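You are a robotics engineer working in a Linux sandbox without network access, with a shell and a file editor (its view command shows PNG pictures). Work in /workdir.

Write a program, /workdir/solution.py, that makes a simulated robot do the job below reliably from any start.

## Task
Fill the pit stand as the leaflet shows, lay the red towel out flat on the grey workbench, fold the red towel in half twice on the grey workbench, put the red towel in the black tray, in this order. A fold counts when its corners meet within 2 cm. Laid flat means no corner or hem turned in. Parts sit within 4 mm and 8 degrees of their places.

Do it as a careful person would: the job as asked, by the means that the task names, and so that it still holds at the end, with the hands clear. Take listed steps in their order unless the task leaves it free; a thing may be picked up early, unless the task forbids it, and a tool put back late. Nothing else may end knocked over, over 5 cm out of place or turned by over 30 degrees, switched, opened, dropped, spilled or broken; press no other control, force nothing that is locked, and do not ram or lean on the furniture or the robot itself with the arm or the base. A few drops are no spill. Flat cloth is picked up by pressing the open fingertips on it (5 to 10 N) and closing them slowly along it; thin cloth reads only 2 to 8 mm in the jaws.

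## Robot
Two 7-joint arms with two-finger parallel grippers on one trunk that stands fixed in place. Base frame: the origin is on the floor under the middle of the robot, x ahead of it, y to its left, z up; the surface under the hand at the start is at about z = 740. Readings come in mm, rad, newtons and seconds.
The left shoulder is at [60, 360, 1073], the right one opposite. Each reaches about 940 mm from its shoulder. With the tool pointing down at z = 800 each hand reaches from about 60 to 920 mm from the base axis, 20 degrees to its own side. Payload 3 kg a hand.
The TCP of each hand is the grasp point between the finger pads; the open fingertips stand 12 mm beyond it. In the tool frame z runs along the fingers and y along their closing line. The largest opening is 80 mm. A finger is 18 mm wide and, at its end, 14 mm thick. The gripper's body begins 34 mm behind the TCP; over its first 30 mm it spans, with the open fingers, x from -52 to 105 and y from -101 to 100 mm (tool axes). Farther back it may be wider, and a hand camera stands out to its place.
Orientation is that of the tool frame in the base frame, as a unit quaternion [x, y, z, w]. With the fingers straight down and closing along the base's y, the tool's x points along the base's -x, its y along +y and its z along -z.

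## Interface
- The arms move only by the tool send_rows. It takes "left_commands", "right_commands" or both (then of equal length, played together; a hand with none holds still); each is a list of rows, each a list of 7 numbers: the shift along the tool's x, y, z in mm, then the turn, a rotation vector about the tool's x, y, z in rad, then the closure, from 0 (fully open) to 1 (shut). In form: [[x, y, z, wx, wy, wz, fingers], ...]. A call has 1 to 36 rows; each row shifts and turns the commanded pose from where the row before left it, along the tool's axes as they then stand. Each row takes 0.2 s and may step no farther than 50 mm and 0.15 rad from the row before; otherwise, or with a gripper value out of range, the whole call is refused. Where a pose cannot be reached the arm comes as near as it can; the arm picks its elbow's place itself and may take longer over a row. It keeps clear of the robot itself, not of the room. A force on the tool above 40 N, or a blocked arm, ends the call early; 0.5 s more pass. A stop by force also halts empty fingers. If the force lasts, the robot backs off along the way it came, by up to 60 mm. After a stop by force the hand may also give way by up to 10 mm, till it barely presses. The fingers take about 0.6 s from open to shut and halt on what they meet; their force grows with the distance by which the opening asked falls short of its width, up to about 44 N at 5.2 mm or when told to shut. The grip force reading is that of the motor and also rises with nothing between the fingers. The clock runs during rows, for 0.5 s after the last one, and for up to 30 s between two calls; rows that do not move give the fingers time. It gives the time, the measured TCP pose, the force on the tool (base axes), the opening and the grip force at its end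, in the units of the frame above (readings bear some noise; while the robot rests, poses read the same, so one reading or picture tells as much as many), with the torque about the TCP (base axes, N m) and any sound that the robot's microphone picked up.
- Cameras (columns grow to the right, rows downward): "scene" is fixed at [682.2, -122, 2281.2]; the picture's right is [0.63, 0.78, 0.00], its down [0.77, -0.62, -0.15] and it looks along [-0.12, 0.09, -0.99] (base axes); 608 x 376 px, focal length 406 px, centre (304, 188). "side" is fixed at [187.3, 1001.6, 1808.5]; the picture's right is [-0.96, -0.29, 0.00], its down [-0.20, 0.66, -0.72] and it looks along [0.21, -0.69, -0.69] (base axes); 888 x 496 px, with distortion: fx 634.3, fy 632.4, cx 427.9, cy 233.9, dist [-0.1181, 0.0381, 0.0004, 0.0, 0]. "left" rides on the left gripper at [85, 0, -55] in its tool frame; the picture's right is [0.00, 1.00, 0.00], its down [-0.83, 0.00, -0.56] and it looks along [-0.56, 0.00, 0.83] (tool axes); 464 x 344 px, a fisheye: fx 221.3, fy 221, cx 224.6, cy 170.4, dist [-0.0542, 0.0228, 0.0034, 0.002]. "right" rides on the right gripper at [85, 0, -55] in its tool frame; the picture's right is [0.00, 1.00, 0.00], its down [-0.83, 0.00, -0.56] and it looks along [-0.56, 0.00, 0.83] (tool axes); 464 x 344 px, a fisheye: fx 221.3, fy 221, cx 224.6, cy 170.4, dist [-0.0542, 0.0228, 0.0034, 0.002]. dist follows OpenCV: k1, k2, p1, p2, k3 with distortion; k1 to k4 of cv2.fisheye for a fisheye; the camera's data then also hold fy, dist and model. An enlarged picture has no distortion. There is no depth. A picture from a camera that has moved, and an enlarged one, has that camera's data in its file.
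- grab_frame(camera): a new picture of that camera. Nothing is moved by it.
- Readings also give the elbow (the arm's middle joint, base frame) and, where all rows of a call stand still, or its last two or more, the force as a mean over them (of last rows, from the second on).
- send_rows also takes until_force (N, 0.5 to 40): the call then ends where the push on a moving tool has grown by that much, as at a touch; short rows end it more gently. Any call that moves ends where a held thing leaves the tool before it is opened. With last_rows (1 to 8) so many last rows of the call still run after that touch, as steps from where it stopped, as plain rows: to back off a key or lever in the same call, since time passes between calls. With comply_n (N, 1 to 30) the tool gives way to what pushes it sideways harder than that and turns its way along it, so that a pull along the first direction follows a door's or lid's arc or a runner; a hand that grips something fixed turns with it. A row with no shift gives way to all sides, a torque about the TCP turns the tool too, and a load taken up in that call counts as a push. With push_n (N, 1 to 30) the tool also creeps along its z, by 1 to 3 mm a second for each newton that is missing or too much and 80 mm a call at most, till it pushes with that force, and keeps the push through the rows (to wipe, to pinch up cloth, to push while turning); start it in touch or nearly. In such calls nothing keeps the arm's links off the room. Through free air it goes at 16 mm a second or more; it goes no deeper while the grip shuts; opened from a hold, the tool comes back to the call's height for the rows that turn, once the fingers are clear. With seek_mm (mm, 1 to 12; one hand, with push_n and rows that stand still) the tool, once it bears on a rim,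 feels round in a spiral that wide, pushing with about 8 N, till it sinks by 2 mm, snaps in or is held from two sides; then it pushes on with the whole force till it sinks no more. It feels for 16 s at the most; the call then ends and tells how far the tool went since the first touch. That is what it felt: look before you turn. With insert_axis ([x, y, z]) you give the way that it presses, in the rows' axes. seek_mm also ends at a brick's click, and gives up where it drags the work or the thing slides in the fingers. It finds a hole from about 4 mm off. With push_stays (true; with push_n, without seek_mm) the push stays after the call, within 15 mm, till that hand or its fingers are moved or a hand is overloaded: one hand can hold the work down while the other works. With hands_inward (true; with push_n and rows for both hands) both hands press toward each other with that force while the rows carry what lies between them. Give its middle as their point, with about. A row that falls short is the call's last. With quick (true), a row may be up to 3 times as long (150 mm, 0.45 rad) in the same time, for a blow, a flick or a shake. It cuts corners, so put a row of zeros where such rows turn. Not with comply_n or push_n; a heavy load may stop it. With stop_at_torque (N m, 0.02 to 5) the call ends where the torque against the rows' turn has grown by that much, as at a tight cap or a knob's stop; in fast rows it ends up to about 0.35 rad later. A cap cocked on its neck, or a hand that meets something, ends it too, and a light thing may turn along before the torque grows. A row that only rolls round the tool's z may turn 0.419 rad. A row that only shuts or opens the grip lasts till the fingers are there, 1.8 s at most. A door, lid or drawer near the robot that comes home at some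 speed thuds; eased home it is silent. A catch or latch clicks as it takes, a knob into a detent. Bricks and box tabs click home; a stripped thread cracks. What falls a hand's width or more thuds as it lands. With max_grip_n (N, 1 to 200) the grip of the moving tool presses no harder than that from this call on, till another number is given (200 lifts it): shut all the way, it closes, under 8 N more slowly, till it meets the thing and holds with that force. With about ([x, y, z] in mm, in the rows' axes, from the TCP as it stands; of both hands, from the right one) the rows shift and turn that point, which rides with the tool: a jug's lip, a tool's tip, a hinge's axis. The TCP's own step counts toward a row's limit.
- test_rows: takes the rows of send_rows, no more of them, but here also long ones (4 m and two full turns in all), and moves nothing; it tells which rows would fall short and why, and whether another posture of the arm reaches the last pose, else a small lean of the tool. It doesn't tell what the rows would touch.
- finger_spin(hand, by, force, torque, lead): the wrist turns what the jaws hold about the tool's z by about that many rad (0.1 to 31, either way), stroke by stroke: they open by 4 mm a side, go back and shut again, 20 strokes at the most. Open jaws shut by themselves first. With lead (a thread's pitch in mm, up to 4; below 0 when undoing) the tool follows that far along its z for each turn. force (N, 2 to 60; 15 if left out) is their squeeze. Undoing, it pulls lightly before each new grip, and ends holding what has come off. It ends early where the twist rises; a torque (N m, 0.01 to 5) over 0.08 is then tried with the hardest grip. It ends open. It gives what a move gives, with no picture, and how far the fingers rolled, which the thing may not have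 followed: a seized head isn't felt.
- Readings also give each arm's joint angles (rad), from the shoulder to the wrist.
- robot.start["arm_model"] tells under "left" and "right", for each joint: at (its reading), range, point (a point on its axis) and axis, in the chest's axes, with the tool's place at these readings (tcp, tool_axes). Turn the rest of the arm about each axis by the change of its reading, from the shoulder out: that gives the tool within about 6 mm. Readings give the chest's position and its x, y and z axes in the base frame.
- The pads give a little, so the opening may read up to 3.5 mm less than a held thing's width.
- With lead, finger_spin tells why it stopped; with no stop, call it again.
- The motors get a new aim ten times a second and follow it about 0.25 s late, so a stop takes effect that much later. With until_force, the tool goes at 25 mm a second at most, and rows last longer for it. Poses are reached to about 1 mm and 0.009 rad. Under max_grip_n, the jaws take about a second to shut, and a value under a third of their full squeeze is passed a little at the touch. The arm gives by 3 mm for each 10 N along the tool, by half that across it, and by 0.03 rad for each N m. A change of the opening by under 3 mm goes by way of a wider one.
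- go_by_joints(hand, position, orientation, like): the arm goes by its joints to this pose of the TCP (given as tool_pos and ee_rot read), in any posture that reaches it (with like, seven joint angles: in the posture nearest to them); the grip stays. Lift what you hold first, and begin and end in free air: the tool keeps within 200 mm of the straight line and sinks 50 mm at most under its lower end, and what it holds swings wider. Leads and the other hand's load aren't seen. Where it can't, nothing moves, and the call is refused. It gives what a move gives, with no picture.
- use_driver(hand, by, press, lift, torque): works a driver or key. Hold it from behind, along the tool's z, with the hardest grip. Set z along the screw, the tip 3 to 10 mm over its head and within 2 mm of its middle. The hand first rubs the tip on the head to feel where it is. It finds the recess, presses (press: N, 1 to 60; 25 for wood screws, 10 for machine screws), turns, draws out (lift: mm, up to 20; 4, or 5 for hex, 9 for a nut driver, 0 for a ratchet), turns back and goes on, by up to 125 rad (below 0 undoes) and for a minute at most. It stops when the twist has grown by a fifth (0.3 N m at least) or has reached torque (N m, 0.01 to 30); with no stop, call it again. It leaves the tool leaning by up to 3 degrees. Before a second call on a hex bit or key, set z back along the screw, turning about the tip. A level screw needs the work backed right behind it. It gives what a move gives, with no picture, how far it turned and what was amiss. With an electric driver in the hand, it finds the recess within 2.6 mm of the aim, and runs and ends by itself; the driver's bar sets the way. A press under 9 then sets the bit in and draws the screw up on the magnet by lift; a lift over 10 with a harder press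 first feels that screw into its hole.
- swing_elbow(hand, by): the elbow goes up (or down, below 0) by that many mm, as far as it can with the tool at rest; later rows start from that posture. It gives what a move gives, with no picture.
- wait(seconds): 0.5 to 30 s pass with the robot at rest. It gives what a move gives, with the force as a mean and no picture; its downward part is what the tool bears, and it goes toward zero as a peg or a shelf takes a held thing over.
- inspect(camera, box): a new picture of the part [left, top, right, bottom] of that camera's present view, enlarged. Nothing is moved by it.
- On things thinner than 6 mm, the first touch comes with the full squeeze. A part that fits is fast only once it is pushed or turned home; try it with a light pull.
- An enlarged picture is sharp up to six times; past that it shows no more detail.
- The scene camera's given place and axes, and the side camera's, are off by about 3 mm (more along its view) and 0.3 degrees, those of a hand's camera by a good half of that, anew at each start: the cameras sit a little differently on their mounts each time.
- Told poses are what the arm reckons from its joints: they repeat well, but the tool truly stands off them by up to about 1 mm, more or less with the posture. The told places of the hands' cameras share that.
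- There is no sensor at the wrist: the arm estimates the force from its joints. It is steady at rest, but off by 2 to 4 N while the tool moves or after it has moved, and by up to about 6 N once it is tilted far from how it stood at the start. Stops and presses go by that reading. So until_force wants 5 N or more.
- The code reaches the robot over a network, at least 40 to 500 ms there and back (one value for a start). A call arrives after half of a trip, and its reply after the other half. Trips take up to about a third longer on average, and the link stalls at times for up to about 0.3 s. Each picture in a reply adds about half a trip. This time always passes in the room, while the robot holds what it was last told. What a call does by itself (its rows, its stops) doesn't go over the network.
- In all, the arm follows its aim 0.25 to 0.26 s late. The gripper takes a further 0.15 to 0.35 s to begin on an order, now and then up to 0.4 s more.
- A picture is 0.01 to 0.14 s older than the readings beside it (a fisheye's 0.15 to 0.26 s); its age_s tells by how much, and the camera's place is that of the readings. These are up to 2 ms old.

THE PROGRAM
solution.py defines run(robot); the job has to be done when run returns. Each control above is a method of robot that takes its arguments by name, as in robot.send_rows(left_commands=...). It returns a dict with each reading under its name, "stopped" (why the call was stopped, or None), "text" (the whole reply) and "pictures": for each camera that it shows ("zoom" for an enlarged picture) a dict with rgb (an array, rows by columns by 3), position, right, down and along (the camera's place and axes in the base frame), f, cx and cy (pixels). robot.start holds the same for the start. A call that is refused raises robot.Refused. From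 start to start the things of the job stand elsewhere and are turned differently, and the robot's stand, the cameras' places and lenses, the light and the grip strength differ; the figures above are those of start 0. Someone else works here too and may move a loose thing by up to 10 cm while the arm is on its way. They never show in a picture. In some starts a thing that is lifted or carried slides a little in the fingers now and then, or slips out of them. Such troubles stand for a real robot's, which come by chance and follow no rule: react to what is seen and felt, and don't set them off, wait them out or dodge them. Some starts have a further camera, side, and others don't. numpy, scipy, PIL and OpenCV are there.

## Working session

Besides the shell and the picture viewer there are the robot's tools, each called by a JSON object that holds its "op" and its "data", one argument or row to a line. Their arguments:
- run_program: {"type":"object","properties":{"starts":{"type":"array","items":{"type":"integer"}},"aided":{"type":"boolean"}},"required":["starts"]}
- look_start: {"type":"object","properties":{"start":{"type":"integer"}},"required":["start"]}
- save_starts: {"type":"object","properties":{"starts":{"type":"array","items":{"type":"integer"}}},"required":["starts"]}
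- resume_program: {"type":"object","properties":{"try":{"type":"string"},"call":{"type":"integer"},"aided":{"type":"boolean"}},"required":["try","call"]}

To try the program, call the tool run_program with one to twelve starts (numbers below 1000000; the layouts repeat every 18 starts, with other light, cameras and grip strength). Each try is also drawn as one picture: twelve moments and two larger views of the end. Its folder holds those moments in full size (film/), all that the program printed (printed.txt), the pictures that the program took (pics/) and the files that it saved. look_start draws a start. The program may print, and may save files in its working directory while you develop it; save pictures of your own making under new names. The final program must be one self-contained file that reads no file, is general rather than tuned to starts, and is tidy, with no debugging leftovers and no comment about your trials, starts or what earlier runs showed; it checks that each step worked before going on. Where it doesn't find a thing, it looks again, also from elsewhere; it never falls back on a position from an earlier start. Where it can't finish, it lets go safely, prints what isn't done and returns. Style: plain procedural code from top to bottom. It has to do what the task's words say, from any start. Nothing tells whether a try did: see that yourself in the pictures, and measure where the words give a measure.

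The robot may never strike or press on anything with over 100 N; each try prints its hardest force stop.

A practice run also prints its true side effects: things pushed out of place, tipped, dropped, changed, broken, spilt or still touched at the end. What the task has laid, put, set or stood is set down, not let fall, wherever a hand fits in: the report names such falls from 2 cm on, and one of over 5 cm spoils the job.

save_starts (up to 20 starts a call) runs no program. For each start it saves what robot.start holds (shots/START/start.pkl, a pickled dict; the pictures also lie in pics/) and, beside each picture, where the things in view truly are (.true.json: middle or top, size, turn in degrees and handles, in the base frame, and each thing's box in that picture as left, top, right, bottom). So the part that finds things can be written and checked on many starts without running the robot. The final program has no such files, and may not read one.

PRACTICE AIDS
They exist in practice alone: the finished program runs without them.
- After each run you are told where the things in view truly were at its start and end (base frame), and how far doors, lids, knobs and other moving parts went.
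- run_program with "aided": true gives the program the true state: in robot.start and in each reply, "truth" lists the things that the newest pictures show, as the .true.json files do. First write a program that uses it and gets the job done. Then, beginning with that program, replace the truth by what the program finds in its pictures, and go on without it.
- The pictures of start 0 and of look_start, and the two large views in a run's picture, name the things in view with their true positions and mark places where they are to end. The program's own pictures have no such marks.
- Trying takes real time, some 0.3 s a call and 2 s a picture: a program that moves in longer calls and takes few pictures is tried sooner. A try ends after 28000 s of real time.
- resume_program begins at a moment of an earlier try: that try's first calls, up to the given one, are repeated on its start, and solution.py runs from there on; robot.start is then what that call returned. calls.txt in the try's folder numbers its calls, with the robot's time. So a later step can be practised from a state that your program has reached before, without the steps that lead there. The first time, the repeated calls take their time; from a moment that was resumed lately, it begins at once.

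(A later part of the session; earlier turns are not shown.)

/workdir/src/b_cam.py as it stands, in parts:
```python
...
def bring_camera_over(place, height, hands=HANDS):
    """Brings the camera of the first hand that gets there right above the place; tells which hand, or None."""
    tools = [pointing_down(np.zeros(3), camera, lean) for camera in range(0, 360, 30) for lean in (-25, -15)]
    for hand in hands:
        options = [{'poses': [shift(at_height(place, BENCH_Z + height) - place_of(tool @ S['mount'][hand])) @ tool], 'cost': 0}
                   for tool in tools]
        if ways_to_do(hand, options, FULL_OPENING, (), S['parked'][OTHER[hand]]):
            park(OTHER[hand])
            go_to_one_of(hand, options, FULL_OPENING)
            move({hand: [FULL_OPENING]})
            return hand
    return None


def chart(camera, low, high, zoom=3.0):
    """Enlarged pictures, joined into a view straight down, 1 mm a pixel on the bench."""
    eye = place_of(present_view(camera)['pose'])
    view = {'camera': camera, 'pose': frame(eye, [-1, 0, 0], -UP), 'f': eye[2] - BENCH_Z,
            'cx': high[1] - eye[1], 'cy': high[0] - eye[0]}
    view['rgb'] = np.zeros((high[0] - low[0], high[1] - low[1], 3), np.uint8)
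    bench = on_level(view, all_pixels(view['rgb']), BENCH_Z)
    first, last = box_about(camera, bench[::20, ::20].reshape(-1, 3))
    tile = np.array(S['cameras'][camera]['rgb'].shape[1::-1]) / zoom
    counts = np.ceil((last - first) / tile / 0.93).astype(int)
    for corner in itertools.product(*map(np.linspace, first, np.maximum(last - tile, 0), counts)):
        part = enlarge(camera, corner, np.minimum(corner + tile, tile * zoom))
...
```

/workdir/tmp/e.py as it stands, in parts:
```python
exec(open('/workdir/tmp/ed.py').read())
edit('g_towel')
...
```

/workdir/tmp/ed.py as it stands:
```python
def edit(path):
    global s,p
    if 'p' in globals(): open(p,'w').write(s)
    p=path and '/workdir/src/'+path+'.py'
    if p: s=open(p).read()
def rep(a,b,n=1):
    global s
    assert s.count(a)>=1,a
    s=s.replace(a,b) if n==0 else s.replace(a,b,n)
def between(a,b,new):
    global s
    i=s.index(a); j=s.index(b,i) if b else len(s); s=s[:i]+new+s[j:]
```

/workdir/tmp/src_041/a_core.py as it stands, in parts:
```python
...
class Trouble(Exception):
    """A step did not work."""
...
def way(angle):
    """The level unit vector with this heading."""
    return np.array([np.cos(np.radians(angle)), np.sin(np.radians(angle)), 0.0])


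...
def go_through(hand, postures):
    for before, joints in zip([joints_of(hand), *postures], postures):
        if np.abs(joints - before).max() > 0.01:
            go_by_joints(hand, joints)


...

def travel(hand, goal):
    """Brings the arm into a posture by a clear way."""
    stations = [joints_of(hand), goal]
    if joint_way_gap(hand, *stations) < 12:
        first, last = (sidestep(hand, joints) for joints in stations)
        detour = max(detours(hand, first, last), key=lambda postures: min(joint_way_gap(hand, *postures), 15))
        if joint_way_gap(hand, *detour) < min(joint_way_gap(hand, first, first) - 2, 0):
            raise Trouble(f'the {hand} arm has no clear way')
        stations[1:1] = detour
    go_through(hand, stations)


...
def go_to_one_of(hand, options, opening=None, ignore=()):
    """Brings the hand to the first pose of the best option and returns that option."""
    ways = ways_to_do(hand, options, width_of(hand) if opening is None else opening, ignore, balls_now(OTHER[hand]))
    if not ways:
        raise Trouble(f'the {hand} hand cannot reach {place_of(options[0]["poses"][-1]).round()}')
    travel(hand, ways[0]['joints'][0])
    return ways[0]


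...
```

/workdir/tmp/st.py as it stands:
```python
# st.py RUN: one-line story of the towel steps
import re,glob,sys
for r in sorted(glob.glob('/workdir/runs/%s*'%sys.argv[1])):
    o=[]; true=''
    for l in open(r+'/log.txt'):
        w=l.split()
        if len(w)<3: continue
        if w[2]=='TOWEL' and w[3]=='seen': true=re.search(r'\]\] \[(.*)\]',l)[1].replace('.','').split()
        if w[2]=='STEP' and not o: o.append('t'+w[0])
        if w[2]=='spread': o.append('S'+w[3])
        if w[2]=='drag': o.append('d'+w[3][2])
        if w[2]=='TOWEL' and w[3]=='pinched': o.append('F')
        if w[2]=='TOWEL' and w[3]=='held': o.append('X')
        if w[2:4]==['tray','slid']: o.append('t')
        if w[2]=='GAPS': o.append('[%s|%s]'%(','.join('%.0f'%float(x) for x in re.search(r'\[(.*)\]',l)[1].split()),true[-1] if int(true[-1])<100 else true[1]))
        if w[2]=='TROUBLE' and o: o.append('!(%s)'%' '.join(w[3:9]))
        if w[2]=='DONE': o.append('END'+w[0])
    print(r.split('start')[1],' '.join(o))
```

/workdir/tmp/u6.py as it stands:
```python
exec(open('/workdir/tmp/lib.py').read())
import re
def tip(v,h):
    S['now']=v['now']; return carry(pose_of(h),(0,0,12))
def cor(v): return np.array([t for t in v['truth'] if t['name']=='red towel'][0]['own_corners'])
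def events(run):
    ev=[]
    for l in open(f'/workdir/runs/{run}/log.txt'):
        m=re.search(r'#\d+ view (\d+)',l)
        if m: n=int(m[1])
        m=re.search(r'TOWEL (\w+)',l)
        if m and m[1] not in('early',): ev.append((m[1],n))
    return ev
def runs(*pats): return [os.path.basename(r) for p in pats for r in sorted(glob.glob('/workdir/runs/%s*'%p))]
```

```bash
cd /workdir && python3 - <<'E'
exec(open('/workdir/tmp/ed.py').read())
edit('a_core')
rep('''def travel(hand, goal):
    """Brings the arm into a posture by a clear way."""
''','''def clear_way(hand, goal):
    """The postures on a clear way into this one, or None."""
''')
rep('''            raise Trouble(f'the {hand} arm has no clear way')
        stations[1:1] = detour
    go_through(hand, stations)
''','''            return None
        stations[1:1] = detour
    return stations


def travel(hand, *goals):
    """Brings the arm into the first of the postures to which there is a clear way; tells which."""
    for number, goal in enumerate(goals):
        stations = clear_way(hand, goal)
        if stations:
            go_through(hand, stations)
            return number
    raise Trouble(f'the {hand} arm has no clear way')
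''')
rep('''    travel(hand, ways[0]['joints'][0])
    return ways[0]
''','''    return ways[travel(hand, *(w['joints'][0] for w in ways[:5]))]
''')
edit(None)
E
./mk a_core b_cam c_fit d_scene e_stand f_cloth g_towel h_run dev shim x7
```

```text
(no output)
```

{"op": "resume_program", "data": {
  "try": "041_start172",
  "call": 540,
  "aided": true
}}

```text
start 172: the program ran to its end; ended at 2488 s after 1011 calls; force stops 0; side effects: none; picture: runs/045_start172/film.png
truly, at the start (base frame, mm): pit stand middle [338.0, 290.0, 751.0], turned -95.0 degrees; red oil tube middle [637.0, 399.0, 779.0], turned -152.0 degrees; yellow oil tube middle [581.0, 153.0, 779.0], turned 77.0 degrees; green oil tube middle [492.0, 132.0, 779.0], turned 115.0 degrees; hard case battery middle [588.0, 93.0, 769.0], turned -4.0 degrees; hard case battery middle [677.0, 289.0, 769.0], turned 3.0 degrees; purple nut driver middle [496.0, 340.0, 754.0], turned -90.0 degrees; orange nut driver middle [496.0, 436.0, 754.0], turned -90.0 degrees; teal nut driver middle [496.0, 244.0, 754.0], turned -90.0 degrees; pink nut driver middle [496.0, 388.0, 754.0], turned -90.0 degrees; silver nut driver middle [496.0, 292.0, 754.0], turned -90.0 degrees; red towel middle [680.0, -238.0, 760.0], its own corners [[657.0, -218.0, 743.0], [592.0, -320.0, 743.0], [814.0, -296.0, 744.0], [676.0, -94.0, 744.0]], 37% lying open; grey workbench top [670.0, 90.0, 740.0], turned 90.0 degrees; towel tray top [394.0, -277.0, 744.0], turned -84.0 degrees; pit stand leaflet middle [831.0, 251.0, 873.0], turned -90.0 degrees; pit kit board middle [530.0, 340.0, 743.0], turned -90.0 degrees
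truly, at the end (base frame, mm): pit stand middle [338.0, 290.0, 751.0], turned -95.0 degrees; red oil tube middle [370.0, 365.0, 784.0], turned -121.0 degrees; yellow oil tube middle [367.0, 323.0, 784.0], turned -90.0 degrees; green oil tube middle [364.0, 281.0, 784.0], turned -159.0 degrees; hard case battery middle [357.0, 203.0, 774.0], turned 85.0 degrees; hard case battery middle [361.0, 241.0, 774.0], turned 85.0 degrees; purple nut driver middle [318.0, 378.0, 791.0], turned 25.0 degrees; orange nut driver middle [314.0, 335.0, 791.0], turned 25.0 degrees; teal nut driver middle [311.0, 292.0, 791.0], turned -95.0 degrees; pink nut driver middle [307.0, 249.0, 791.0], turned 24.0 degrees; silver nut driver middle [303.0, 206.0, 791.0], turned 25.0 degrees; red towel middle [401.0, -283.0, 756.0], its own corners [[463.0, -206.0, 764.0], [478.0, -208.0, 758.0], [473.0, -209.0, 753.0], [474.0, -208.0, 747.0]], 26% lying open; grey workbench top [670.0, 90.0, 740.0], turned 90.0 degrees; towel tray top [392.0, -276.0, 744.0], turned -83.0 degrees; black tray middle [392.0, -276.0, 755.0], turned -83.0 degrees
```

```bash
cd /workdir; grep  "clings\|TROUBLE\|free" runs/045_start172/log.txt | cut -c1-200; python3 tmp/st.py 045
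```

```text
 825.4 #543 clings left 0.066 0.58
 840.8 #548 clings left 0.000 0.58
 840.8 #549 clings right 0.000 0.77
 840.8 #549 TOWEL free 0.38 top 787.0 [[465, 92, 743], [396, -206, 745], [344, -42, 743], [554, 5, 743]] [124. 172. 181. 215. 264. 306.]
 901.7 #579 clings left 0.001 0.83
 901.7 #580 clings right 0.000 0.00
 953.1 #611 clings left 0.001 0.83
 953.1 #612 clings right 0.000 0.48
1004.8 #650 clings left 0.001 0.63
1004.8 #651 clings right 0.005 0.62
1089.2 #696 clings left 0.000 0.58
1089.2 #697 clings right 0.001 0.73
1138.7 #726 clings left 0.003 0.58
1138.7 #727 clings right 0.003 0.47
1189.7 #757 clings left 0.002 0.57
1189.7 #758 clings right 0.006 0.61
1247.4 #789 clings left 0.000 0.72
1247.4 #790 clings right 0.002 0.76
1304.0 #827 clings left 0.001 0.63
1304.0 #828 clings right 0.005 0.61
1382.0 #875 clings left 0.000 0.84
1382.0 #876 clings right 0.005 0.91
1440.3 #911 clings right 0.001 0.61
1486.2 #939 clings left 0.001 0.58
1486.2 #940 clings right 0.000 0.58
1537.5 #970 clings left 0.000 0.58
1537.5 #971 clings right 0.002 0.61
1599.7 #1000 clings left 0.000 0.58
1599.7 #1001 clings right 0.000 0.48
1655.5 #1031 clings left 0.000 0.58
1655.5 #1032 clings right 0.003 0.86
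1707.2 #1062 clings left 0.001 0.71
1707.2 #1063 clings right 0.003 0.61
1752.9 #1098 clings left 0.001 0.63
1752.9 #1099 clings right 0.004 0.61
1818.8 #1146 clings left 0.000 0.83
1818.8 #1147 clings right 0.004 0.91
1874.6 #1182 clings right 0.002 0.61
1929.5 #1210 clings left 0.000 0.58
1929.5 #1211 clings right 0.001 0.74
1988.0 #1240 clings left 0.002 0.72
1988.0 #1241 clings right 0.000 0.30
2050.6 #1272 clings left 0.000 0.11
2050.6 #1273 clings right 0.003 0.51
2099.6 #1310 clings left 0.001 0.63
2099.6 #1311 clings right 0.005 0.61
2175.2 #1354 clings left 0.000 0.57
2175.2 #1355 clings right 0.003 0.74
2219.3 #1384 clings left 0.003 0.58
2219.3 #1385 clings right 0.005 0.61
2273.4 #1420 clings left 0.000 0.23
2273.4 #1421 clings right 0.004 0.61
2340.3 #1468 clings left 0.000 0.63
2340.3 #1469 clings right 0.005 0.90
2460.8 #1528 clings right 0.000 0.60
172 t840.8 S1 S1 F [22,11|17] S0 S1 S1 S1 F [14,12|18] F [20,14|17] dr S1 S1 S1 S1 S1 F [15,14|17] F [20,9|7] dr S1 S1 S1 F [25,6|21] S0 S1 F [12,9|11] F [19,16|16] t [19,16|16] X [16|15] t [16|15]
```

```bash
cd /workdir && export OMP_NUM_THREADS=1; grep -E " size| pairs|pinched \[|pinched widths|drag|spread| pile|GAPS|touch" runs/045_start172/log.txt | grep -v folded | sed 's/np.float64//g; s/array//g' | cut -c1-170 | awk '$1<1900'; python3 tmp/sv.py 200 7 045_172:840:2300
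```

```text
 848.9 #560 size [178.9 306. ] short 77
 848.9 #560 pairs [((4.7), ([344, -41]), ([ 397, -203])), ((4.9), ([438,  96]), ([ 397, -203])), ((5.3), ([462,  92]), ([344, -41]))]
 848.9 #560 spread 1
 872.7 #571 pinched [('left', (-90, 16), (757.3), 5.0), ('right', (-90, -24), (757.0), 5.2)]
 886.3 #574 pinched widths 4.8 5.0
 911.1 #593 size [319.3 296.1] short 35
 911.1 #593 pairs [((3.7), ([339,  39]), ([ 331, -194])), ((4.6), ([ 331, -194]), ([ 641, -220])), ((4.7), ([339,  39]), ([644,  74]))]
 911.1 #593 spread 1
 931.4 #603 pinched [('left', (-90, 16), (756.6), 5.0), ('right', (90, -8), (756.0), 9.9)]
 944.3 #606 pinched widths 4.6 5.0
 966.4 #626 size [318.2 298.8] short 7
 990.9 #638 pinched [('left', (-90, 8), (755.7), 4.8), ('right', (-90, 0), (754.7), 6.4)]
1017.8 #665 size [322.  150.6] short 9
1029.2 #670 pile [[0, -9], [0, -9], [-21, 0], [-18, -7], [-2, -5]]
1032.1 #673 pile [[0, -5], [-1, -4], [-6, 0], [0, -9], [0, -2]]
1032.1 #673 GAPS [22.5 10.7] folds 1 tray False attempt 2
1032.1 #673 pairs [(1.0, ([643,  95]), ([347,  45])), (1.6, ([643,  95]), ([330,  32])), (1.9, ([330,  32]), ([643,  95]))]
1032.1 #673 spread 0
1061.6 #686 pinched [('left', (-90, 0), (759.1), 0.0), ('right', (90, 8), (760.6), 7.1)]
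1069.0 #688 pinched [('left', (-90, 0), (759.1), 4.1)]
1080.5 #691 pinched widths 3.6 5.9
1096.0 #708 size [234.3 328.2] short 98
1096.0 #708 pairs [(1.8, ([347,  66]), ([ 354, -233])), ((2.3), ([347,  66]), ([ 494, -233])), ((3.6), ([582, -47]), ([ 494, -233]))]
1096.0 #708 spread 1
1116.2 #718 pinched [('left', (-90, 0), (754.6), 15.1), ('right', (90, -8), (762.2), 5.9)]
1127.8 #721 pinched widths 14.1 5.0
1148.0 #739 size [279.9 319.7] short 16
1148.0 #739 pairs [((2.8), ([ 643, -200]), ([ 387, -245])), ((2.8), ([332,  65]), ([ 369, -231])), ((3.1), ([332,  65]), ([589, 111]))]
1148.0 #739 spread 1
1169.7 #749 pinched [('left', (-90, 0), (754.8), 6.4), ('right', (90, 0), (755.0), 6.0)]
1182.8 #752 pinched widths 6.2 5.5
1196.9 #769 size [268.9 319.1] short 6
1196.9 #769 pairs [((3.5), ([ 383, -244]), ([ 640, -201])), ((3.8), ([586, 109]), ([330,  61])), ((3.9), ([330,  61]), ([ 383, -244]))]
1196.9 #769 spread 1
1223.2 #781 pinched [('left', (-90, 8), (757.8), 4.2), ('right', (90, 22), (756.7), 5.0)]
1235.1 #784 pinched widths 3.2 4.3
1256.2 #803 size [316.4 299.1] short 6
1281.8 #815 pinched [('left', (-90, 8), (755.6), 4.9), ('right', (-90, 0), (755.0), 6.9)]
1317.0 #842 size [319.8 150. ] short 6
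1328.6 #847 pile [[0, -2], [0, -2], [-2, 0], [-14, 0], [0, 0]]
1332.3 #850 pile [[0, -2], [-2, 0], [-2, 0], [-3, -12], [-1, 0]]
1332.3 #850 GAPS [13.7 12.4] folds 1 tray False attempt 3
1359.1 #863 pinched [('left', (-90, 16), (757.8), 3.8), ('right', (90, 22), (757.7), 11.8)]
1390.2 #888 size [161.8 151.6] short 9
1401.9 #893 pile [[0, -1], [-1, 0], [-1, 0], [-18, -8], [0, -1], [-1, 0], [-1, 0], [-2, -11], [0, 0]]
1404.3 #896 pile [[0, -9], [-3, -1], [-4, 0], [-11, -9], [0, 0]]
1404.3 #896 GAPS [19.9 13.7] folds 2 tray False attempt 3
1404.3 #896 drag ['right'] [-284.7  -76.2   10. ]
1424.4 #905 pinched [('right', (90, 0), (764.8), 4.6)]
1444.1 #920 size [362.4 172.9] short 59
1444.1 #920 pairs [((7.7), ([307,  45]), ([ 572, -205])), ((9.8), ([307,  45]), ([ 493, -195])), ((11.8), ([295, -49]), ([ 572, -205]))]
1444.1 #920 spread 1
1467.3 #931 pinched [('left', (90, 0), (755.0), 4.3), ('right', (-90, 0), (754.4), 5.7)]
1478.9 #934 pinched widths 4.1 5.0
1497.2 #952 size [247.6 310.9] short 83
1497.2 #952 pairs [((2.5), ([343,  47]), ([ 371, -234])), ((2.7), ([601, -60]), ([ 371, -234])), ((3.6), ([343,  47]), ([601, -60]))]
1497.2 #952 spread 1
1517.3 #962 pinched [('left', (-90, 0), (755.4), 3.5), ('right', (90, 0), (762.5), 9.5)]
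1529.0 #965 pinched widths 3.4 7.1
1545.0 #982 size [254.1 314.2] short 105
1545.0 #982 pairs [((4.0), ([535,   1]), ([ 360, -236])), ((6.9), ([318, 114]), ([535,   1])), ((7.7), ([318, 114]), ([ 360, -236]))]
1545.0 #982 spread 1
1566.6 #992 pinched [('left', (90, 0), (754.7), 5.2), ('right', (90, -8), (758.1), 5.5)]
1577.9 #995 pinched widths 4.8 6.2
1607.8 #1012 size [260.9 272.4] short 77
1607.8 #1012 pairs [((4.9), ([349,  53]), ([588,  -4])), ((5.8), ([349,  53]), ([ 445, -223])), ((6.1), ([349,  53]), ([ 393, -234]))]
1607.8 #1012 spread 1
1630.5 #1023 pinched [('left', (90, 0), (756.6), 5.7), ('right', (-90, 16), (756.6), 4.1)]
1643.1 #1026 pinched widths 4.5 3.1
1663.3 #1043 size [297.3 308.5] short 33
1663.3 #1043 pairs [((4.9), ([ 367, -215]), ([ 660, -196])), ((5.1), ([330,  52]), ([ 367, -215])), ((5.9), ([ 660, -196]), ([ 367, -215]))]
1663.3 #1043 spread 1
1688.7 #1055 pinched [('left', (-90, 8), (755.4), 5.9), ('right', (90, 16), (756.4), 5.0)]
1700.4 #1058 pinched widths 4.9 4.6
1714.7 #1074 size [320.4 298.3] short 7
1738.5 #1086 pinched [('left', (-90, 8), (755.7), 6.2), ('right', (-90, 0), (754.7), 5.9)]
1765.8 #1113 size [321.6 151.3] short 5
1776.1 #1118 pile [[0, -1], [0, -1], [-1, 0], [-15, 0], [-1, 0]]
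1779.0 #1121 pile [[0, -1], [-1, 0], [-1, 0], [0, -14], [0, 0]]
1779.0 #1121 GAPS [14.7 13.7] folds 1 tray False attempt 4
1804.6 #1134 pinched [('left', (-90, 16), (758.2), 9.0), ('right', (90, 22), (758.0), 13.2)]
1826.7 #1159 size [155.2 152.3] short 3
1836.3 #1164 pile [[0, -6], [-6, 0], [-6, 0], [-9, -5], [0, -6], [0, -5], [0, -5], [0, -19], [0, -5]]
1838.7 #1167 pile [[0, -1], [0, -1], [-1, 0], [-8, -4], [0, 0]]
1838.7 #1167 GAPS [19.7  8.8] folds 2 tray False attempt 4
1838.7 #1167 drag ['right'] [-241.7  -92.3   10. ]
1859.3 #1176 pinched [('right', (-90, 0), (766.0), 4.3)]
1877.4 #1191 size [332.6 158.8] short 58
1877.4 #1191 pairs [((0.9), ([369,  17]), ([ 603, -110])), ((2.5), ([369,  17]), ([ 602, -211])), ((6.7), ([369,  17]), ([ 523, -246]))]
1877.4 #1191 spread 1
```

View /workdir/tmp/a.png

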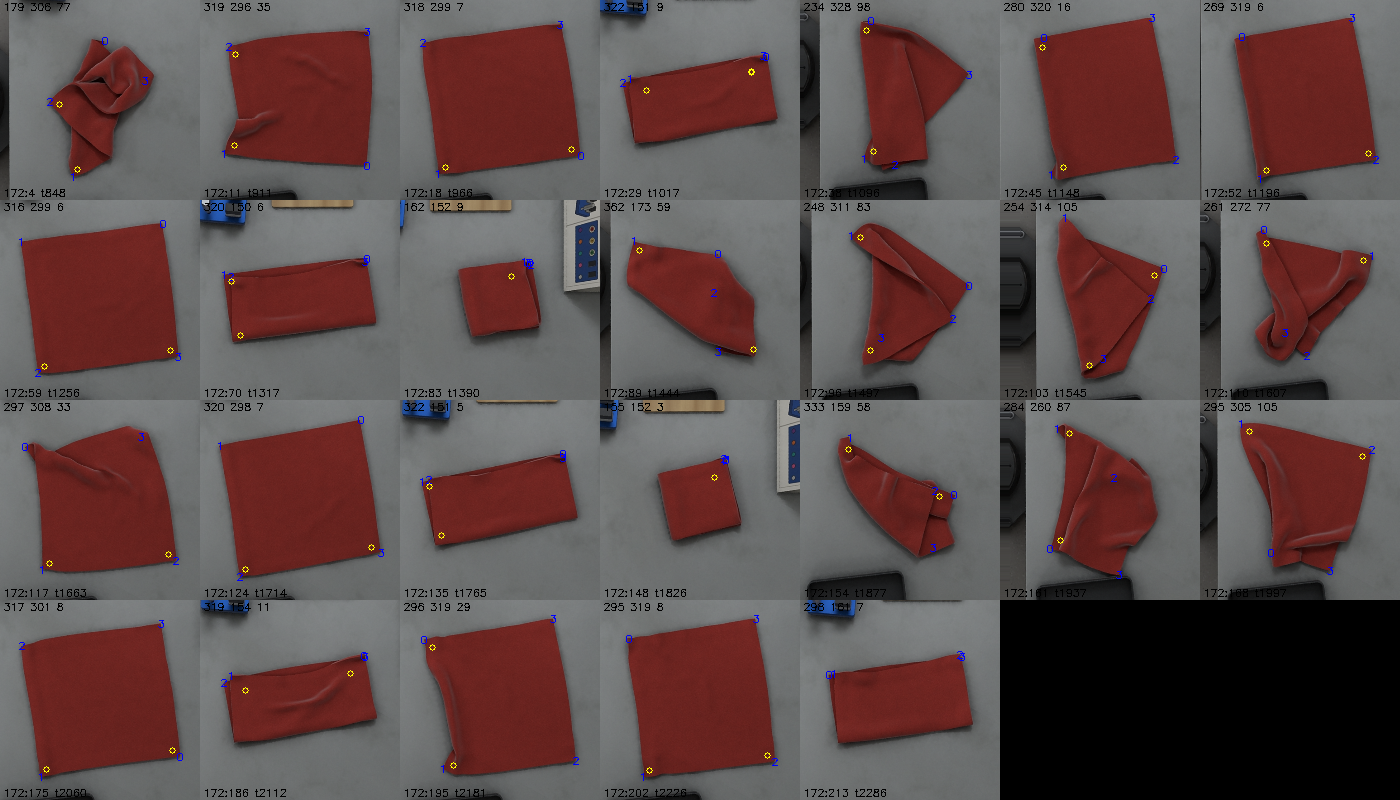

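```bash
cd /workdir && sed -n 60,250p src/c_fit.py
```

```text
def slab(width, depth, corner, *heights):
    points = carry(turn(UP, 11.25), turned(*[(corner, z) for z in heights], sides=16))
    return points + np.sign(points) * (width / 2 - corner, depth / 2 - corner, 0)


def on_leaflet(*corners):
    return carry(turn([1, 0, 0], LEAFLET_SLOPE), [(x, y, 0) for x, y in corners])


# A shape is a list of convex pieces, stacked along z from the middle of the thing's foot. A piece has
# the thing's 'own' colour, is 'pale', or is a flat 'mark' of which only the rim shows.
STAND_HEIGHT = 22.0
BOARD_HEIGHT = 6.0
LEAFLET_SLOPE = 60.0
SHAPES = {
    'tube': [('pale', turned((11.7, 0), (12.6, 1), (12.6, 22.3))), ('own', turned((12.7, 22.3), (12.7, 44.2))),
             ('pale', turned((12.6, 44.2), (12.6, 47.7), (7.5, 55.3))), ('own', turned((7.5, 55.3), (7.5, 65.5))),
             ('own', turned((3, 65.5), (1.6, 78.4)))],
    'battery': [('own', np.vstack([slab(16.1, 31.3, 1.8, 0), slab(17.8, 33, 2.6, 0.8, 21)])),
                ('pale', slab(18.3, 33.5, 2.6, 21, 37)),
                ('own', np.vstack([slab(17.8, 33, 2.6, 37, 57.2), slab(16.1, 31.3, 1.8, 58.1)]))],
    'driver': [('pale', turned((3.8, 0), (4.5, 0.7), (4.5, 10.5), (3.6, 12.5))), ('pale', turned((3.6, 12.5), (3.6, 34.3))),
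               ('own', turned((7, 34.3), (9.6, 37.2), (9.6, 89.2), (8, 91.5), sides=6))],
    'pads': [('own', box_corners((0, side * 44.5, 2.4), (18, 9.1, 14.7))) for side in (-1, 1)],
    'stand': [('own', slab(209.4, 103.2, 4, 3, STAND_HEIGHT))],
    'board': [('own', slab(240, 180, 7, 0, BOARD_HEIGHT))],
    'bench': [('mark', slab(820, 1230, 1, 0))],
    'tray': [('own', slab(220, 210, 18, 0, 30))],
    'leaflet': [('mark', on_leaflet((-210, 0), (210, 0), (210, 305), (-210, 305))),
                ('own', on_leaflet((72, 34), (194, 34), (194, 95), (72, 95))),
                ('own', on_leaflet((-62, 49), (48, 33), (57, 62), (-55, 72))),
                ('own', on_leaflet((-195, 179), (-85, 164), (-73, 203), (-180, 219)))]}
RIMS = {'tube': ring(13.2, 0), 'battery': slab(19.2, 34.2, .5, 0), 'driver': ring(5.1, 0)}


def hull_of(pixels):
    """The corners of the pixels' convex hull, as indices, and the outward normals of its sides."""
    order = cv2.convexHull(pixels.astype(np.float32), returnPoints=False)[:, 0]
    along = unit(np.roll(pixels[order], -1, 0) - pixels[order])
    return order, along[:, ::-1] * (1, -1)


def covered(pixels, corners, margin):
    order, normals = hull_of(corners)
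    return (pixels @ normals.T - (corners[order] * normals).sum(1)).max(-1) < margin


def far_to_near(view, shape, pose):
    eye = carry(inverse(pose), place_of(view['pose']))
    return sorted(shape, key=lambda piece: -abs(piece[1][:, 2].mean() - eye[2]) * (piece[0] != 'mark'))


def outline(view, shape, pose, spacing=1.5):
    """Points on the edges that the shape shows in this pose, and their normals in the picture."""
    points, normals = np.zeros((0, 3)), np.zeros((0, 2))
    for paint, corners in far_to_near(view, shape, pose):
        corners = carry(pose, corners)
        pixels = project(view, corners)
        order, outward = hull_of(pixels)
        loop = corners[[*order, order[0]]]
        run = np.concatenate([[0], np.cumsum(length(np.diff(pixels[[*order, order[0]]], axis=0)))])
        stops = np.arange(1e-3, run[-1], spacing * pixels_per_mm(view, loop[0]))
        shown = ~covered(project(view, points), pixels, 0.3) | (paint == 'mark')
        points = np.vstack([points[shown], np.column_stack([np.interp(stops, run, c) for c in loop.T])])
        normals = np.vstack([normals[shown], outward[np.searchsorted(run, stops) - 1]])
    return points, normals


def pixels_per_mm(view, point):
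    return view['f'] / max((point - place_of(view['pose'])) @ view['pose'][:3, 2], 30.0)


def middle_of(shape):
    corners = np.vstack([corners for _, corners in shape])
    return (corners.min(0) + corners.max(0)) / 2


# ---------------------------------------------------------------- finding a shape in a picture

def features(view, colour, point, grain):
    """The view at so many mm a pixel, with maps of the colour, of paleness and of the edges' directions."""
    scale = min(1 / (grain * pixels_per_mm(view, point)), 1.0)
    image = cv2.resize(balanced(view), None, fx=scale, fy=scale, interpolation=cv2.INTER_AREA)
    across, down = slopes(image, 0.9)
    twice = np.dstack([(across ** 2 - down ** 2).sum(2), 2 * (across * down).sum(2)])
    seen = ndimage.minimum_filter(image.max(2), 9) > 0
    edges = twice * (seen / (length(twice) + 0.05 ** 2))[..., None]
    return dict(view, f=view['f'] * scale, cx=view['cx'] * scale, cy=view['cy'] * scale,
                maps=np.dstack([coloured(image, colour), coloured(image, 'pale'), edges]).astype(np.float32))


def template(view, shape, pose):
    """Weights for the feature maps that add up to 1 where the shape stands in this pose, and their corner."""
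    points, normals = outline(view, shape, pose)
    pixels = project(view, points)
    corner = np.floor(pixels.min(0)).astype(int) - 5
    paints = np.zeros(np.ceil(pixels.max(0) - corner + 6).astype(int)[::-1], np.uint8)
    for paint, corners in far_to_near(view, shape, pose):
        if paint != 'mark':
            hull = cv2.convexHull(((project(view, carry(pose, corners)) - corner) * 16).astype(np.int32))
            cv2.fillConvexPoly(paints, hull, 1 if paint == 'own' else 2, shift=4)
    own, pale = paints == 1, paints == 2
    around = ndimage.binary_dilation(own, iterations=4) & ~own
    weights = np.dstack([0.45 * own / max(own.sum(), 1) - 0.25 * around / max(around.sum(), 1),
                         0.15 * pale / max(pale.sum(), 1), 0 * own, 0 * own]).astype(np.float32)
    twice = np.column_stack([normals[:, 0] ** 2 - normals[:, 1] ** 2, 2 * normals.prod(1)])
    np.add.at(weights[..., 2:], tuple(np.round(pixels - corner).astype(int).T[::-1]), 0.6 * twice / len(twice))
    return weights, corner


def slide_to_match(view, shape, pose, reach):
    """Slides the pose level, by up to the reach, to where the shape matches best; gives score and pose."""
    middle = carry(pose, middle_of(shape))
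    if (carry(inverse(view['pose']), middle)[2]) < 60:
        return -1.0, pose
    weights, corner = template(view, shape, pose)
    span = int(reach * pixels_per_mm(view, middle)) + 1
    window = cv2.warpAffine(view['maps'], np.column_stack([np.eye(2), span - corner]),
                            (weights.shape[1] + 2 * span, weights.shape[0] + 2 * span), flags=cv2.INTER_NEAREST)
    _, score, _, best = cv2.minMaxLoc(cv2.matchTemplate(window, weights, cv2.TM_CCORR))
    return score, shift(on_level(view, project(view, middle) + best - span, middle[2]) - middle) @ pose


def search(view, shape, rests, around, reach, floor=lambda place: BENCH_Z):
    """The best score and pose for the shape near a place, in a view with feature maps.

    A rest is a pose in which the shape lies on the plane z = 0, and the headings to try it in.
    """
    def settled(pose, rest):
        return raised_to(pose, floor(carry(pose, middle_of(shape))) + rest[2, 3])

    tries = []
    for rest, headings in rests:
        rest = shift(carry(rest, middle_of(shape)) * (-1, -1, 0)) @ rest
        for angle in headings:
            pose = settled(shift(around) @ turn(UP, angle) @ rest, rest)
            tries.append((*slide_to_match(view, shape, pose, reach), rest))
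    tries.sort(key=lambda entry: -entry[0])
    return max((slide_to_match(view, shape, settled(pose, rest), 10) for _, pose, rest in tries[:8]),
               key=lambda entry: entry[0])


def best_matches(view, shape, colour, poses, grain):
    """The three poses that match best, after each has slid across the line of sight."""
    overhead = frame([0, 0, 0], [-1, 0, 0], -UP)
    to_overhead = overhead @ inverse(view['pose'])
    maps = dict(features(view, colour, carry(poses[0], middle_of(shape)), grain), pose=overhead)
    tries = sorted((slide_to_match(maps, shape, to_overhead @ pose, 8) for pose in poses), key=lambda entry: -entry[0])
    return [inverse(to_overhead) @ pose for _, pose in tries[:3]]


def refine(view, shape, pose, slack, spread=3.0, axes=np.eye(4), screens=()):
    """Fits the shape's edges to the picture; gives the pose and the share of them that is there.

    The slack tells how freely the pose may shift along and turn about the axes.
    Screens are convex things in front of the shape.
    """
    across, down = slopes(balanced(view), 1.0)
    finest = max(1.2 / pixels_per_mm(view, place_of(pose)), 0.3)
    for width in np.geomspace(max(spread, finest), finest, 6):
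        points, normals = outline(view, shape, pose)
        shown = in_picture(view, project(view, points), 4)
        for screen in screens:
            shown &= ~covered(project(view, points), project(view, screen), 1.5 * pixels_per_mm(view, screen[0]))
        if shown.sum() < 12:
            return pose, 0.0
        points, normals = points[shown], normals[shown]
        pivot = shift(points.mean(0) - place_of(axes)) @ axes
        pixels, blur = project(view, points), width * pixels_per_mm(view, points.mean(0))
        offsets = np.linspace(-3, 3, 61) * blur
        line = pixels[:, None] + offsets[:, None] * normals[:, None]
        edge = length(sample(across, line) * normals[:, :1, None] + sample(down, line) * normals[:, 1:, None]) ** 2
        crest = ndimage.maximum_filter1d(edge, 1 + 2 * int(np.ceil(20 / blur))) + 1e-12
        edge = (edge / crest) ** 3 * crest / (crest + 0.02 ** 2)
        effect = np.column_stack([((project(view, carry(pivot @ nudge(step / 100) @ inverse(pivot), points))
                                    - pixels) * normals).sum(1) * 100 for step in np.diag(slack)])
        amount = np.zeros(6)
        for _ in range(8):
            near = edge * np.exp(-0.5 * ((offsets - (effect @ amount)[:, None]) / blur) ** 2) + 1e-12
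            weight = near.max(1)
            amount = np.linalg.solve(effect.T * weight @ effect + 8 * blur ** 2 * np.eye(6),
                                     effect.T * weight @ (near @ offsets / near.sum(1)))
        pose = pivot @ nudge(amount * slack) @ inverse(pivot) @ pose
    return pose, float(weight.mean())
```

```bash
cd /workdir && cat src/d_scene.py
```

```text
# ---------------------------------------------------------------- what is where

# The parts in the order of the leaflet's steps, each with its hole as the leaflet shows it from above.
LEAFLET = [('red', 'tube', -77.7, 26.6), ('yellow', 'tube', -35.8, 26.6), ('green', 'tube', 6.1, 26.6),
           ('black', 'battery', 46, 26.6), ('black', 'battery', 83.9, 26.6),
           ('purple', 'driver', -85.8, -27.1), ('orange', 'driver', -42.9, -27.1), ('teal', 'driver', 0, -27.1),
           ('pink', 'driver', 42.9, -27.1), ('silver', 'driver', 85.8, -27.1)]
HOLE_DEPTH = 17.0
BENCH_SIZE = np.array([820.0, 1230.0])
TRAY_SIZE = np.array([220.0, 210.0])
WHOLE_BENCH = (220, -720), (1120, 740)
LARGE_THINGS = {'stand': 'blue', 'board': 'wood', 'tray': 'black', 'leaflet': 'blue'}
# The boxes that the arms keep clear of. Those of the bench are the walls beside and behind it.
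BULK = {'tube': [(np.eye(4), (25, 25, 53), 12.5), (np.eye(4), (15, 15, 67), 7.5), (np.eye(4), (5, 5, 78), 2.5)],
        'battery': [(np.eye(4), (18, 33, 58))], 'driver': [(np.eye(4), (19, 19, 92), 9.5)],
        'stand': [(np.eye(4), (210, 104, STAND_HEIGHT))], 'board': [(shift(0, 0, -40), (240, 180, 1))],
        'tray': [(np.eye(4), (220, 210, 1)), (shift(108, 0, 0), (4, 210, 30)), (shift(-108, 0, 0), (4, 210, 30)),
                 (shift(0, 103, 0), (220, 4, 30)), (shift(0, -103, 0), (220, 4, 30))],
        'leaflet': [(turn([1, 0, 0], LEAFLET_SLOPE - 90) @ shift(0, 45, 0), (445, 110, 320)),
                    (shift(0, 110, 0), (440, 200, 20))],
        'bench': [(shift(0, -720, -700), (3000, 220, 3000)), (shift(515, 0, -700), (220, 3000, 3000))]}
ON_BACK, ON_SIDE, ON_HEAD = turn([1, 0, 0], 90), turn([0, 1, 0], 90), turn([1, 0, 0], 180)
RESTS = {'tube': [(np.eye(4), [0]), (raised(ON_BACK, 12.5), range(0, 360, 10))],
         'battery': [(np.eye(4), range(0, 180, 10)), (raised(ON_BACK, 16.5), range(0, 360, 10)),
                     (raised(ON_SIDE, 9), range(0, 360, 10))],
         'driver': [(raised(ON_BACK, 8.25), range(0, 360, 6)), (raised(ON_HEAD, 91.5), range(0, 60, 20))],
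         'stand': [(np.eye(4), range(0, 360, 4))], 'board': [(np.eye(4), range(0, 180, 4))],
         'tray': [(np.eye(4), range(0, 180, 4))], 'leaflet': [(np.eye(4), range(-150, -28, 4))],
         'bench': [(np.eye(4), np.arange(-6, 6, 0.25))]}
SURE_SCORE = {'tube': 0.57, 'battery': 0.62, 'driver': 0.64}
ON_THE_LEVEL = np.array([10, 10, 0, 0, 0, .3])


def list_parts():
    S['poses'], S['held'], S['seen by'], S['first charts'] = {}, {}, {}, {}
    S['parts'] = [{'name': f'{colour} {kind} for hole {number}', 'colour': colour, 'kind': kind, 'seated': False,
                   'let go': False, 'not at': [], 'hole': shift(x, y, STAND_HEIGHT)}
                  for number, (colour, kind, x, y) in enumerate(LEAFLET, 1)]


def seat_of(part, stand=None):
    """The pose of the part when it sits in its hole."""
    return raised((S['poses']['stand'] if stand is None else stand) @ part['hole'], -HOLE_DEPTH)


def stand_shape():
    return SHAPES['stand'] + [('mark', carry(p['hole'], RIMS[p['kind']])) for p in S['parts'] if not p['seated']]


def centre_of(part):
    return carry(S['poses'][part['name']], middle_of(SHAPES[part['kind']]))


def solid_of(kind, pose):
    return carry(pose, np.vstack([corners for _, corners in SHAPES[kind]]))


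def apart(kind, a, b):
    """How far any point of the thing moves from one pose to the other."""
    return length(solid_of(kind, a) - solid_of(kind, b)).max()


def note(name, kind, pose):
    """Keeps where a thing is, also as an obstacle."""
    S['poses'][name] = pose
    S['obstacles'][name] = [block(pose @ foot, *form) for foot, *form in BULK[kind]]
    for part in S['parts']:
        if kind == 'stand' and part['seated']:
            note(part['name'], part['kind'], seat_of(part))


def note_heap(name, view, pixels, height):
    """Keeps a heap of cloth as an obstacle, made of the largest circles that fit into its patch of a chart."""
    mask = np.zeros(view['rgb'].shape[:2], np.uint8)
    mask[tuple(pixels.T[::-1])] = 1
    depth = ndimage.distance_transform_edt(ndimage.binary_fill_holes(ndimage.binary_closing(mask, iterations=8)))
    S['obstacles'][name] = []
    while depth.max() > 8 and len(S['obstacles'][name]) < 12:
        _, radius, _, pixel = cv2.minMaxLoc(depth)
        size = 2 * radius, 2 * radius, min(height, radius + 12)
        S['obstacles'][name].append(block(shift(on_level(view, pixel, BENCH_Z)), size, radius))
        cv2.circle(depth, pixel, int(radius * 0.9), 0, -1)


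def forget(name):
    S['poses'].pop(name, None)
    S['obstacles'].pop(name, None)


def level_distance(name, places):
    """How far the places are from the ground that a thing stands on."""
    heights = {pose[2, 3] for pose, _, _ in S['obstacles'][name]}
    return np.min([distance_to(name, places * (1, 1, 0) + z * UP) for z in heights], 0)


def bench_margin(places):
    """How far inside the bench's edge the places are."""
    return (BENCH_SIZE / 2 - np.abs(carry(inverse(S['poses']['bench']), places)[..., :2])).min(-1)


def free_room(places, ignore=()):
    """How far the places on the bench are from its edge and from all that is on it."""
    return np.min([bench_margin(places)] + [level_distance(n, places) for n in S['obstacles'] if n not in ignore], 0)


def floor_at(place):
    """The height of what a loose part rests on at this place."""
    for name, height in (('stand', STAND_HEIGHT), ('board', BOARD_HEIGHT), ('tray', 4.0)):
        if name in S['obstacles'] and level_distance(name, place) < 5:
            return BENCH_Z + height
    return BENCH_Z


def middle_place(view):
    return on_level(view, np.array(view['rgb'].shape[1::-1]) / 2, BENCH_Z + 20)


def blank(view, points, layer='maps'):
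    """Rules out what lies within the points' outline in a view."""
    if carry(inverse(view['pose']), points)[:, 2].min() > 20:
        hull = cv2.convexHull(np.round(project(view, points)).astype(np.int32))
        cv2.fillConvexPoly(view[layer], hull, (0, 0, 0, 0))


def likely_places(view, blur, height, count, background=1.0):
    """The places where a patch, some four times the blur across, stands out most by the colour sought."""
    own = view['maps'][..., 0].copy()
    relief = cv2.GaussianBlur(own, (0, 0), blur) - background * cv2.GaussianBlur(own, (0, 0), 2.5 * blur)
    peaks = np.argwhere((relief == ndimage.maximum_filter(relief, 6 * blur)) & (relief > 0.04))
    peaks = peaks[np.argsort(-relief[tuple(peaks.T)])[:count]]
    return list(on_level(view, peaks[:, ::-1], BENCH_Z + height))


def find_bench(view):
    maps = features(view, 'pale', middle_place(view), 3.0)
    score, pose = search(maps, SHAPES['bench'], RESTS['bench'], middle_place(view), 160)
    return pose if score > 0.15 else None


def find_large(view, kind):
    """The pose of the stand, the board, the tray or the leaflet in the view, or None."""
    shape = stand_shape() if kind == 'stand' else SHAPES[kind]
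    maps = features(view, LARGE_THINGS[kind], middle_place(view), 3.0)
    if kind == 'leaflet' and 'stand' in S['poses']:
        blank(maps, solid_of('stand', S['poses']['stand']))
    found = [search(maps, shape, RESTS[kind], place, 200 if kind == 'leaflet' else 90)
             for place in likely_places(maps, 12, middle_of(shape)[2], 2, 0.5)]
    score, pose = max(found, key=lambda entry: entry[0], default=(0, None))
    return refine(view, shape, pose, ON_THE_LEVEL, 4.0)[0] if score > 0.48 else None


def standing_out(view):
    """How surely each pixel of a view's maps differs from its wider surroundings."""
    image = cv2.resize(view['rgb'], view['maps'].shape[1::-1], interpolation=cv2.INTER_AREA)
    ground = cv2.medianBlur(image, 51).astype(np.float32)
    contrast = np.abs(cv2.GaussianBlur(image, (0, 0), 0.8) - ground).max(2) / (ground.mean(2) + 10)
    return cv2.morphologyEx(np.clip(contrast / 0.06 - 1.6, 0, 1), cv2.MORPH_CLOSE, np.ones((5, 5)))


def changed_since(earlier, view):
    """Which pixels of a chart's maps are near something that an earlier chart showed otherwise."""
    places = on_level(view, all_pixels(view['maps']), BENCH_Z)
    then = cv2.GaussianBlur(sample(earlier['rgb'], project(earlier, places)), (0, 0), 2.0)
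    now = cv2.GaussianBlur(cv2.resize(view['rgb'], then.shape[1::-1], interpolation=cv2.INTER_AREA), (0, 0), 2.0)
    return ndimage.maximum_filter(cv2.absdiff(then, now).max(2) > 0.08 * now.mean(2) + 4, 15)


def find_part(view, part, near=None, reach=25.0, lenience=0.0):
    """The pose of a loose part near a place, or anywhere on a chart; None if it is not seen."""
    shape, maps = SHAPES[part['kind']], features(view, part['colour'], middle_place(view), 1.1)
    if part['colour'] == 'silver':
        # Silver is as grey as the bench, so it is told by its contrast and by what has changed.
        maps['maps'][..., 0] = maps['maps'][..., 1] * standing_out(maps)
        if view['camera'] in S['first charts']:
            maps['maps'] *= changed_since(S['first charts'][view['camera']], maps)[..., None]
            lenience = 0.2
    before_leaflet = -6 if part['kind'] == 'driver' else 45
    blank(maps, solid_of('leaflet', S['poses']['leaflet'] @ shift(on_leaflet((0, before_leaflet))[0])))
    for other in S['parts']:
        if other is not part and part['colour'] in (other['colour'], 'silver') and other['name'] in S['poses']:
            blank(maps, solid_of(other['kind'], S['poses'][other['name']]))
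    places = [(near, reach)]
    if near is None:
        maps['maps'] *= (bench_margin(on_level(maps, all_pixels(maps['maps']), BENCH_Z + 30)) > -20)[..., None]
        for pose in part['not at']:
            blank(maps, solid_of(part['kind'], pose))
        places = [(place, reach) for place in likely_places(maps, 7, 25, 8)]
        if part['colour'] == 'silver' and 'board' in S['poses']:
            places.append((place_of(S['poses']['board']), 130))
    found = [search(maps, shape, RESTS[part['kind']], *place, floor_at) for place in places]
    found = [(score, pose) for score, pose in found if bench_margin(carry(pose, middle_of(shape))) > -5]
    score, pose = max(found, key=lambda entry: entry[0], default=(0, None))
    S['score'] = score
    if score < SURE_SCORE[part['kind']] - lenience:
        return None
    return refine(view, shape, pose, ON_THE_LEVEL)[0]


def charts(zoom=3.0, area=WHOLE_BENCH):
    """Charts of the bench, one after the other: from the fixed cameras, then from the hands held over it."""
    for camera in S['fixed']:
        yield chart(camera, *area, zoom)
    for hand, aside in (('left', -180), ('left', 40), ('right', 150)):
        try:
            park(OTHER[hand])
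            rise(hand)
            lookout = pointing_down(shoulder(hand) + (440, aside, 70), 0, -30)
            go_to_one_of(hand, [{'poses': [lookout @ turn(UP, spin)], 'cost': abs(spin) / 30} for spin in (-60, -30, 30, 60)])
        except Trouble:
            continue
        yield chart(hand, *area, 2.0)


def survey():
    """Finds all that is not known: the large things and the loose parts."""
    for hand in HANDS:
        calibrate(hand)
        park(hand, off_the_bench=True)
        calibrate(hand)
    for view in charts():
        for kind in ['bench', *LARGE_THINGS]:
            if kind not in S['poses']:
                pose = find_bench(view) if kind == 'bench' else find_large(view, kind)
                if pose is not None:
                    note(kind, kind, pose)
                    S['seen by'][kind] = view['camera']
        heaps = patches(coloured(balanced(view), 'orange') > 0.3)
        if 'shirt' not in S['obstacles'] and heaps and len(heaps[0]) > 6000:
            note_heap('shirt', view, heaps[0], 70)
            S['seen by']['shirt'] = view['camera']
        heaps = patches(coloured(balanced(view), 'red') > 0.3)
        if 'towel' not in S['obstacles'] and heaps and len(heaps[0]) > 6000:
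            note_heap('towel', view, heaps[0], 60)
            S['seen by']['towel'] = view['camera']
        if 'bench' not in S['poses'] or 'leaflet' not in S['poses']:
            continue
        for part in S['parts']:
            pose = None if part['name'] in S['poses'] else find_part(view, part)
            if pose is not None:
                note(part['name'], part['kind'], pose)
                S['seen by'][part['name']] = view['camera']
                if part['colour'] == 'silver' and view['camera'] in S['fixed']:
                    without_it = dict(view, rgb=view['rgb'].copy())
                    blank(without_it, solid_of(part['kind'], pose), 'rgb')
                    S['first charts'].setdefault(view['camera'], without_it)
        if all(name in S['poses'] for name in [*LARGE_THINGS, *(p['name'] for p in S['parts'])]):
            return


def require(*names):
    """Looks for the things unless their places are known."""
    if not all(name in S['poses'] for name in names):
        survey()
    for name in names:
        if name not in S['poses']:
            raise Trouble(f'the {name} is not seen')
    return True


def calibrate(hand):
    """Finds how far the hand's camera sits off its told place, by where it sees the open fingers' pads."""
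    if S['drift'][hand].any() or width_of(hand) < FULL_OPENING - 1:
        return
    tool = pose_of(hand)
    view = look(hand, carry(tool, box_corners((0, 0, 4), (24, 118, 30))))
    starts = [shift(deeper * unit(place_of(tool - view['pose']))) @ tool for deeper in range(-12, 13, 3)]
    fits = [refine(view, SHAPES['pads'], start, np.array([8, 8, 8, 0, 0, 0]), 1.5)
            for start in best_matches(view, SHAPES['pads'], 'black', starts, 0.6)]
    pose, share = max(fits, key=lambda fit: fit[1])
    log('calibrate', hand, share, place_of(pose - tool) @ view['pose'][:3, :3])
    if share > 0.6:
        S['drift'][hand] = place_of(tool - pose) @ view['pose'][:3, :3]


def correct_drift(camera, drift):
    """Shifts a fixed camera, and all that it has found, by what it was seen to be off."""
    if camera in HANDS or length(drift) > 25:
        return
    S['drift'][camera] = S['drift'][camera] + drift @ S['cameras'][camera]['pose'][:3, :3]
    if camera in S['first charts']:
        S['first charts'][camera]['pose'] = shift(drift) @ S['first charts'][camera]['pose']
    for name in S['obstacles']:
        if S['seen by'].get(name) == camera:
            S['obstacles'][name] = [(shift(drift) @ pose, *form) for pose, *form in S['obstacles'][name]]
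            if name in S['poses']:
                S['poses'][name] = shift(drift) @ S['poses'][name]
```

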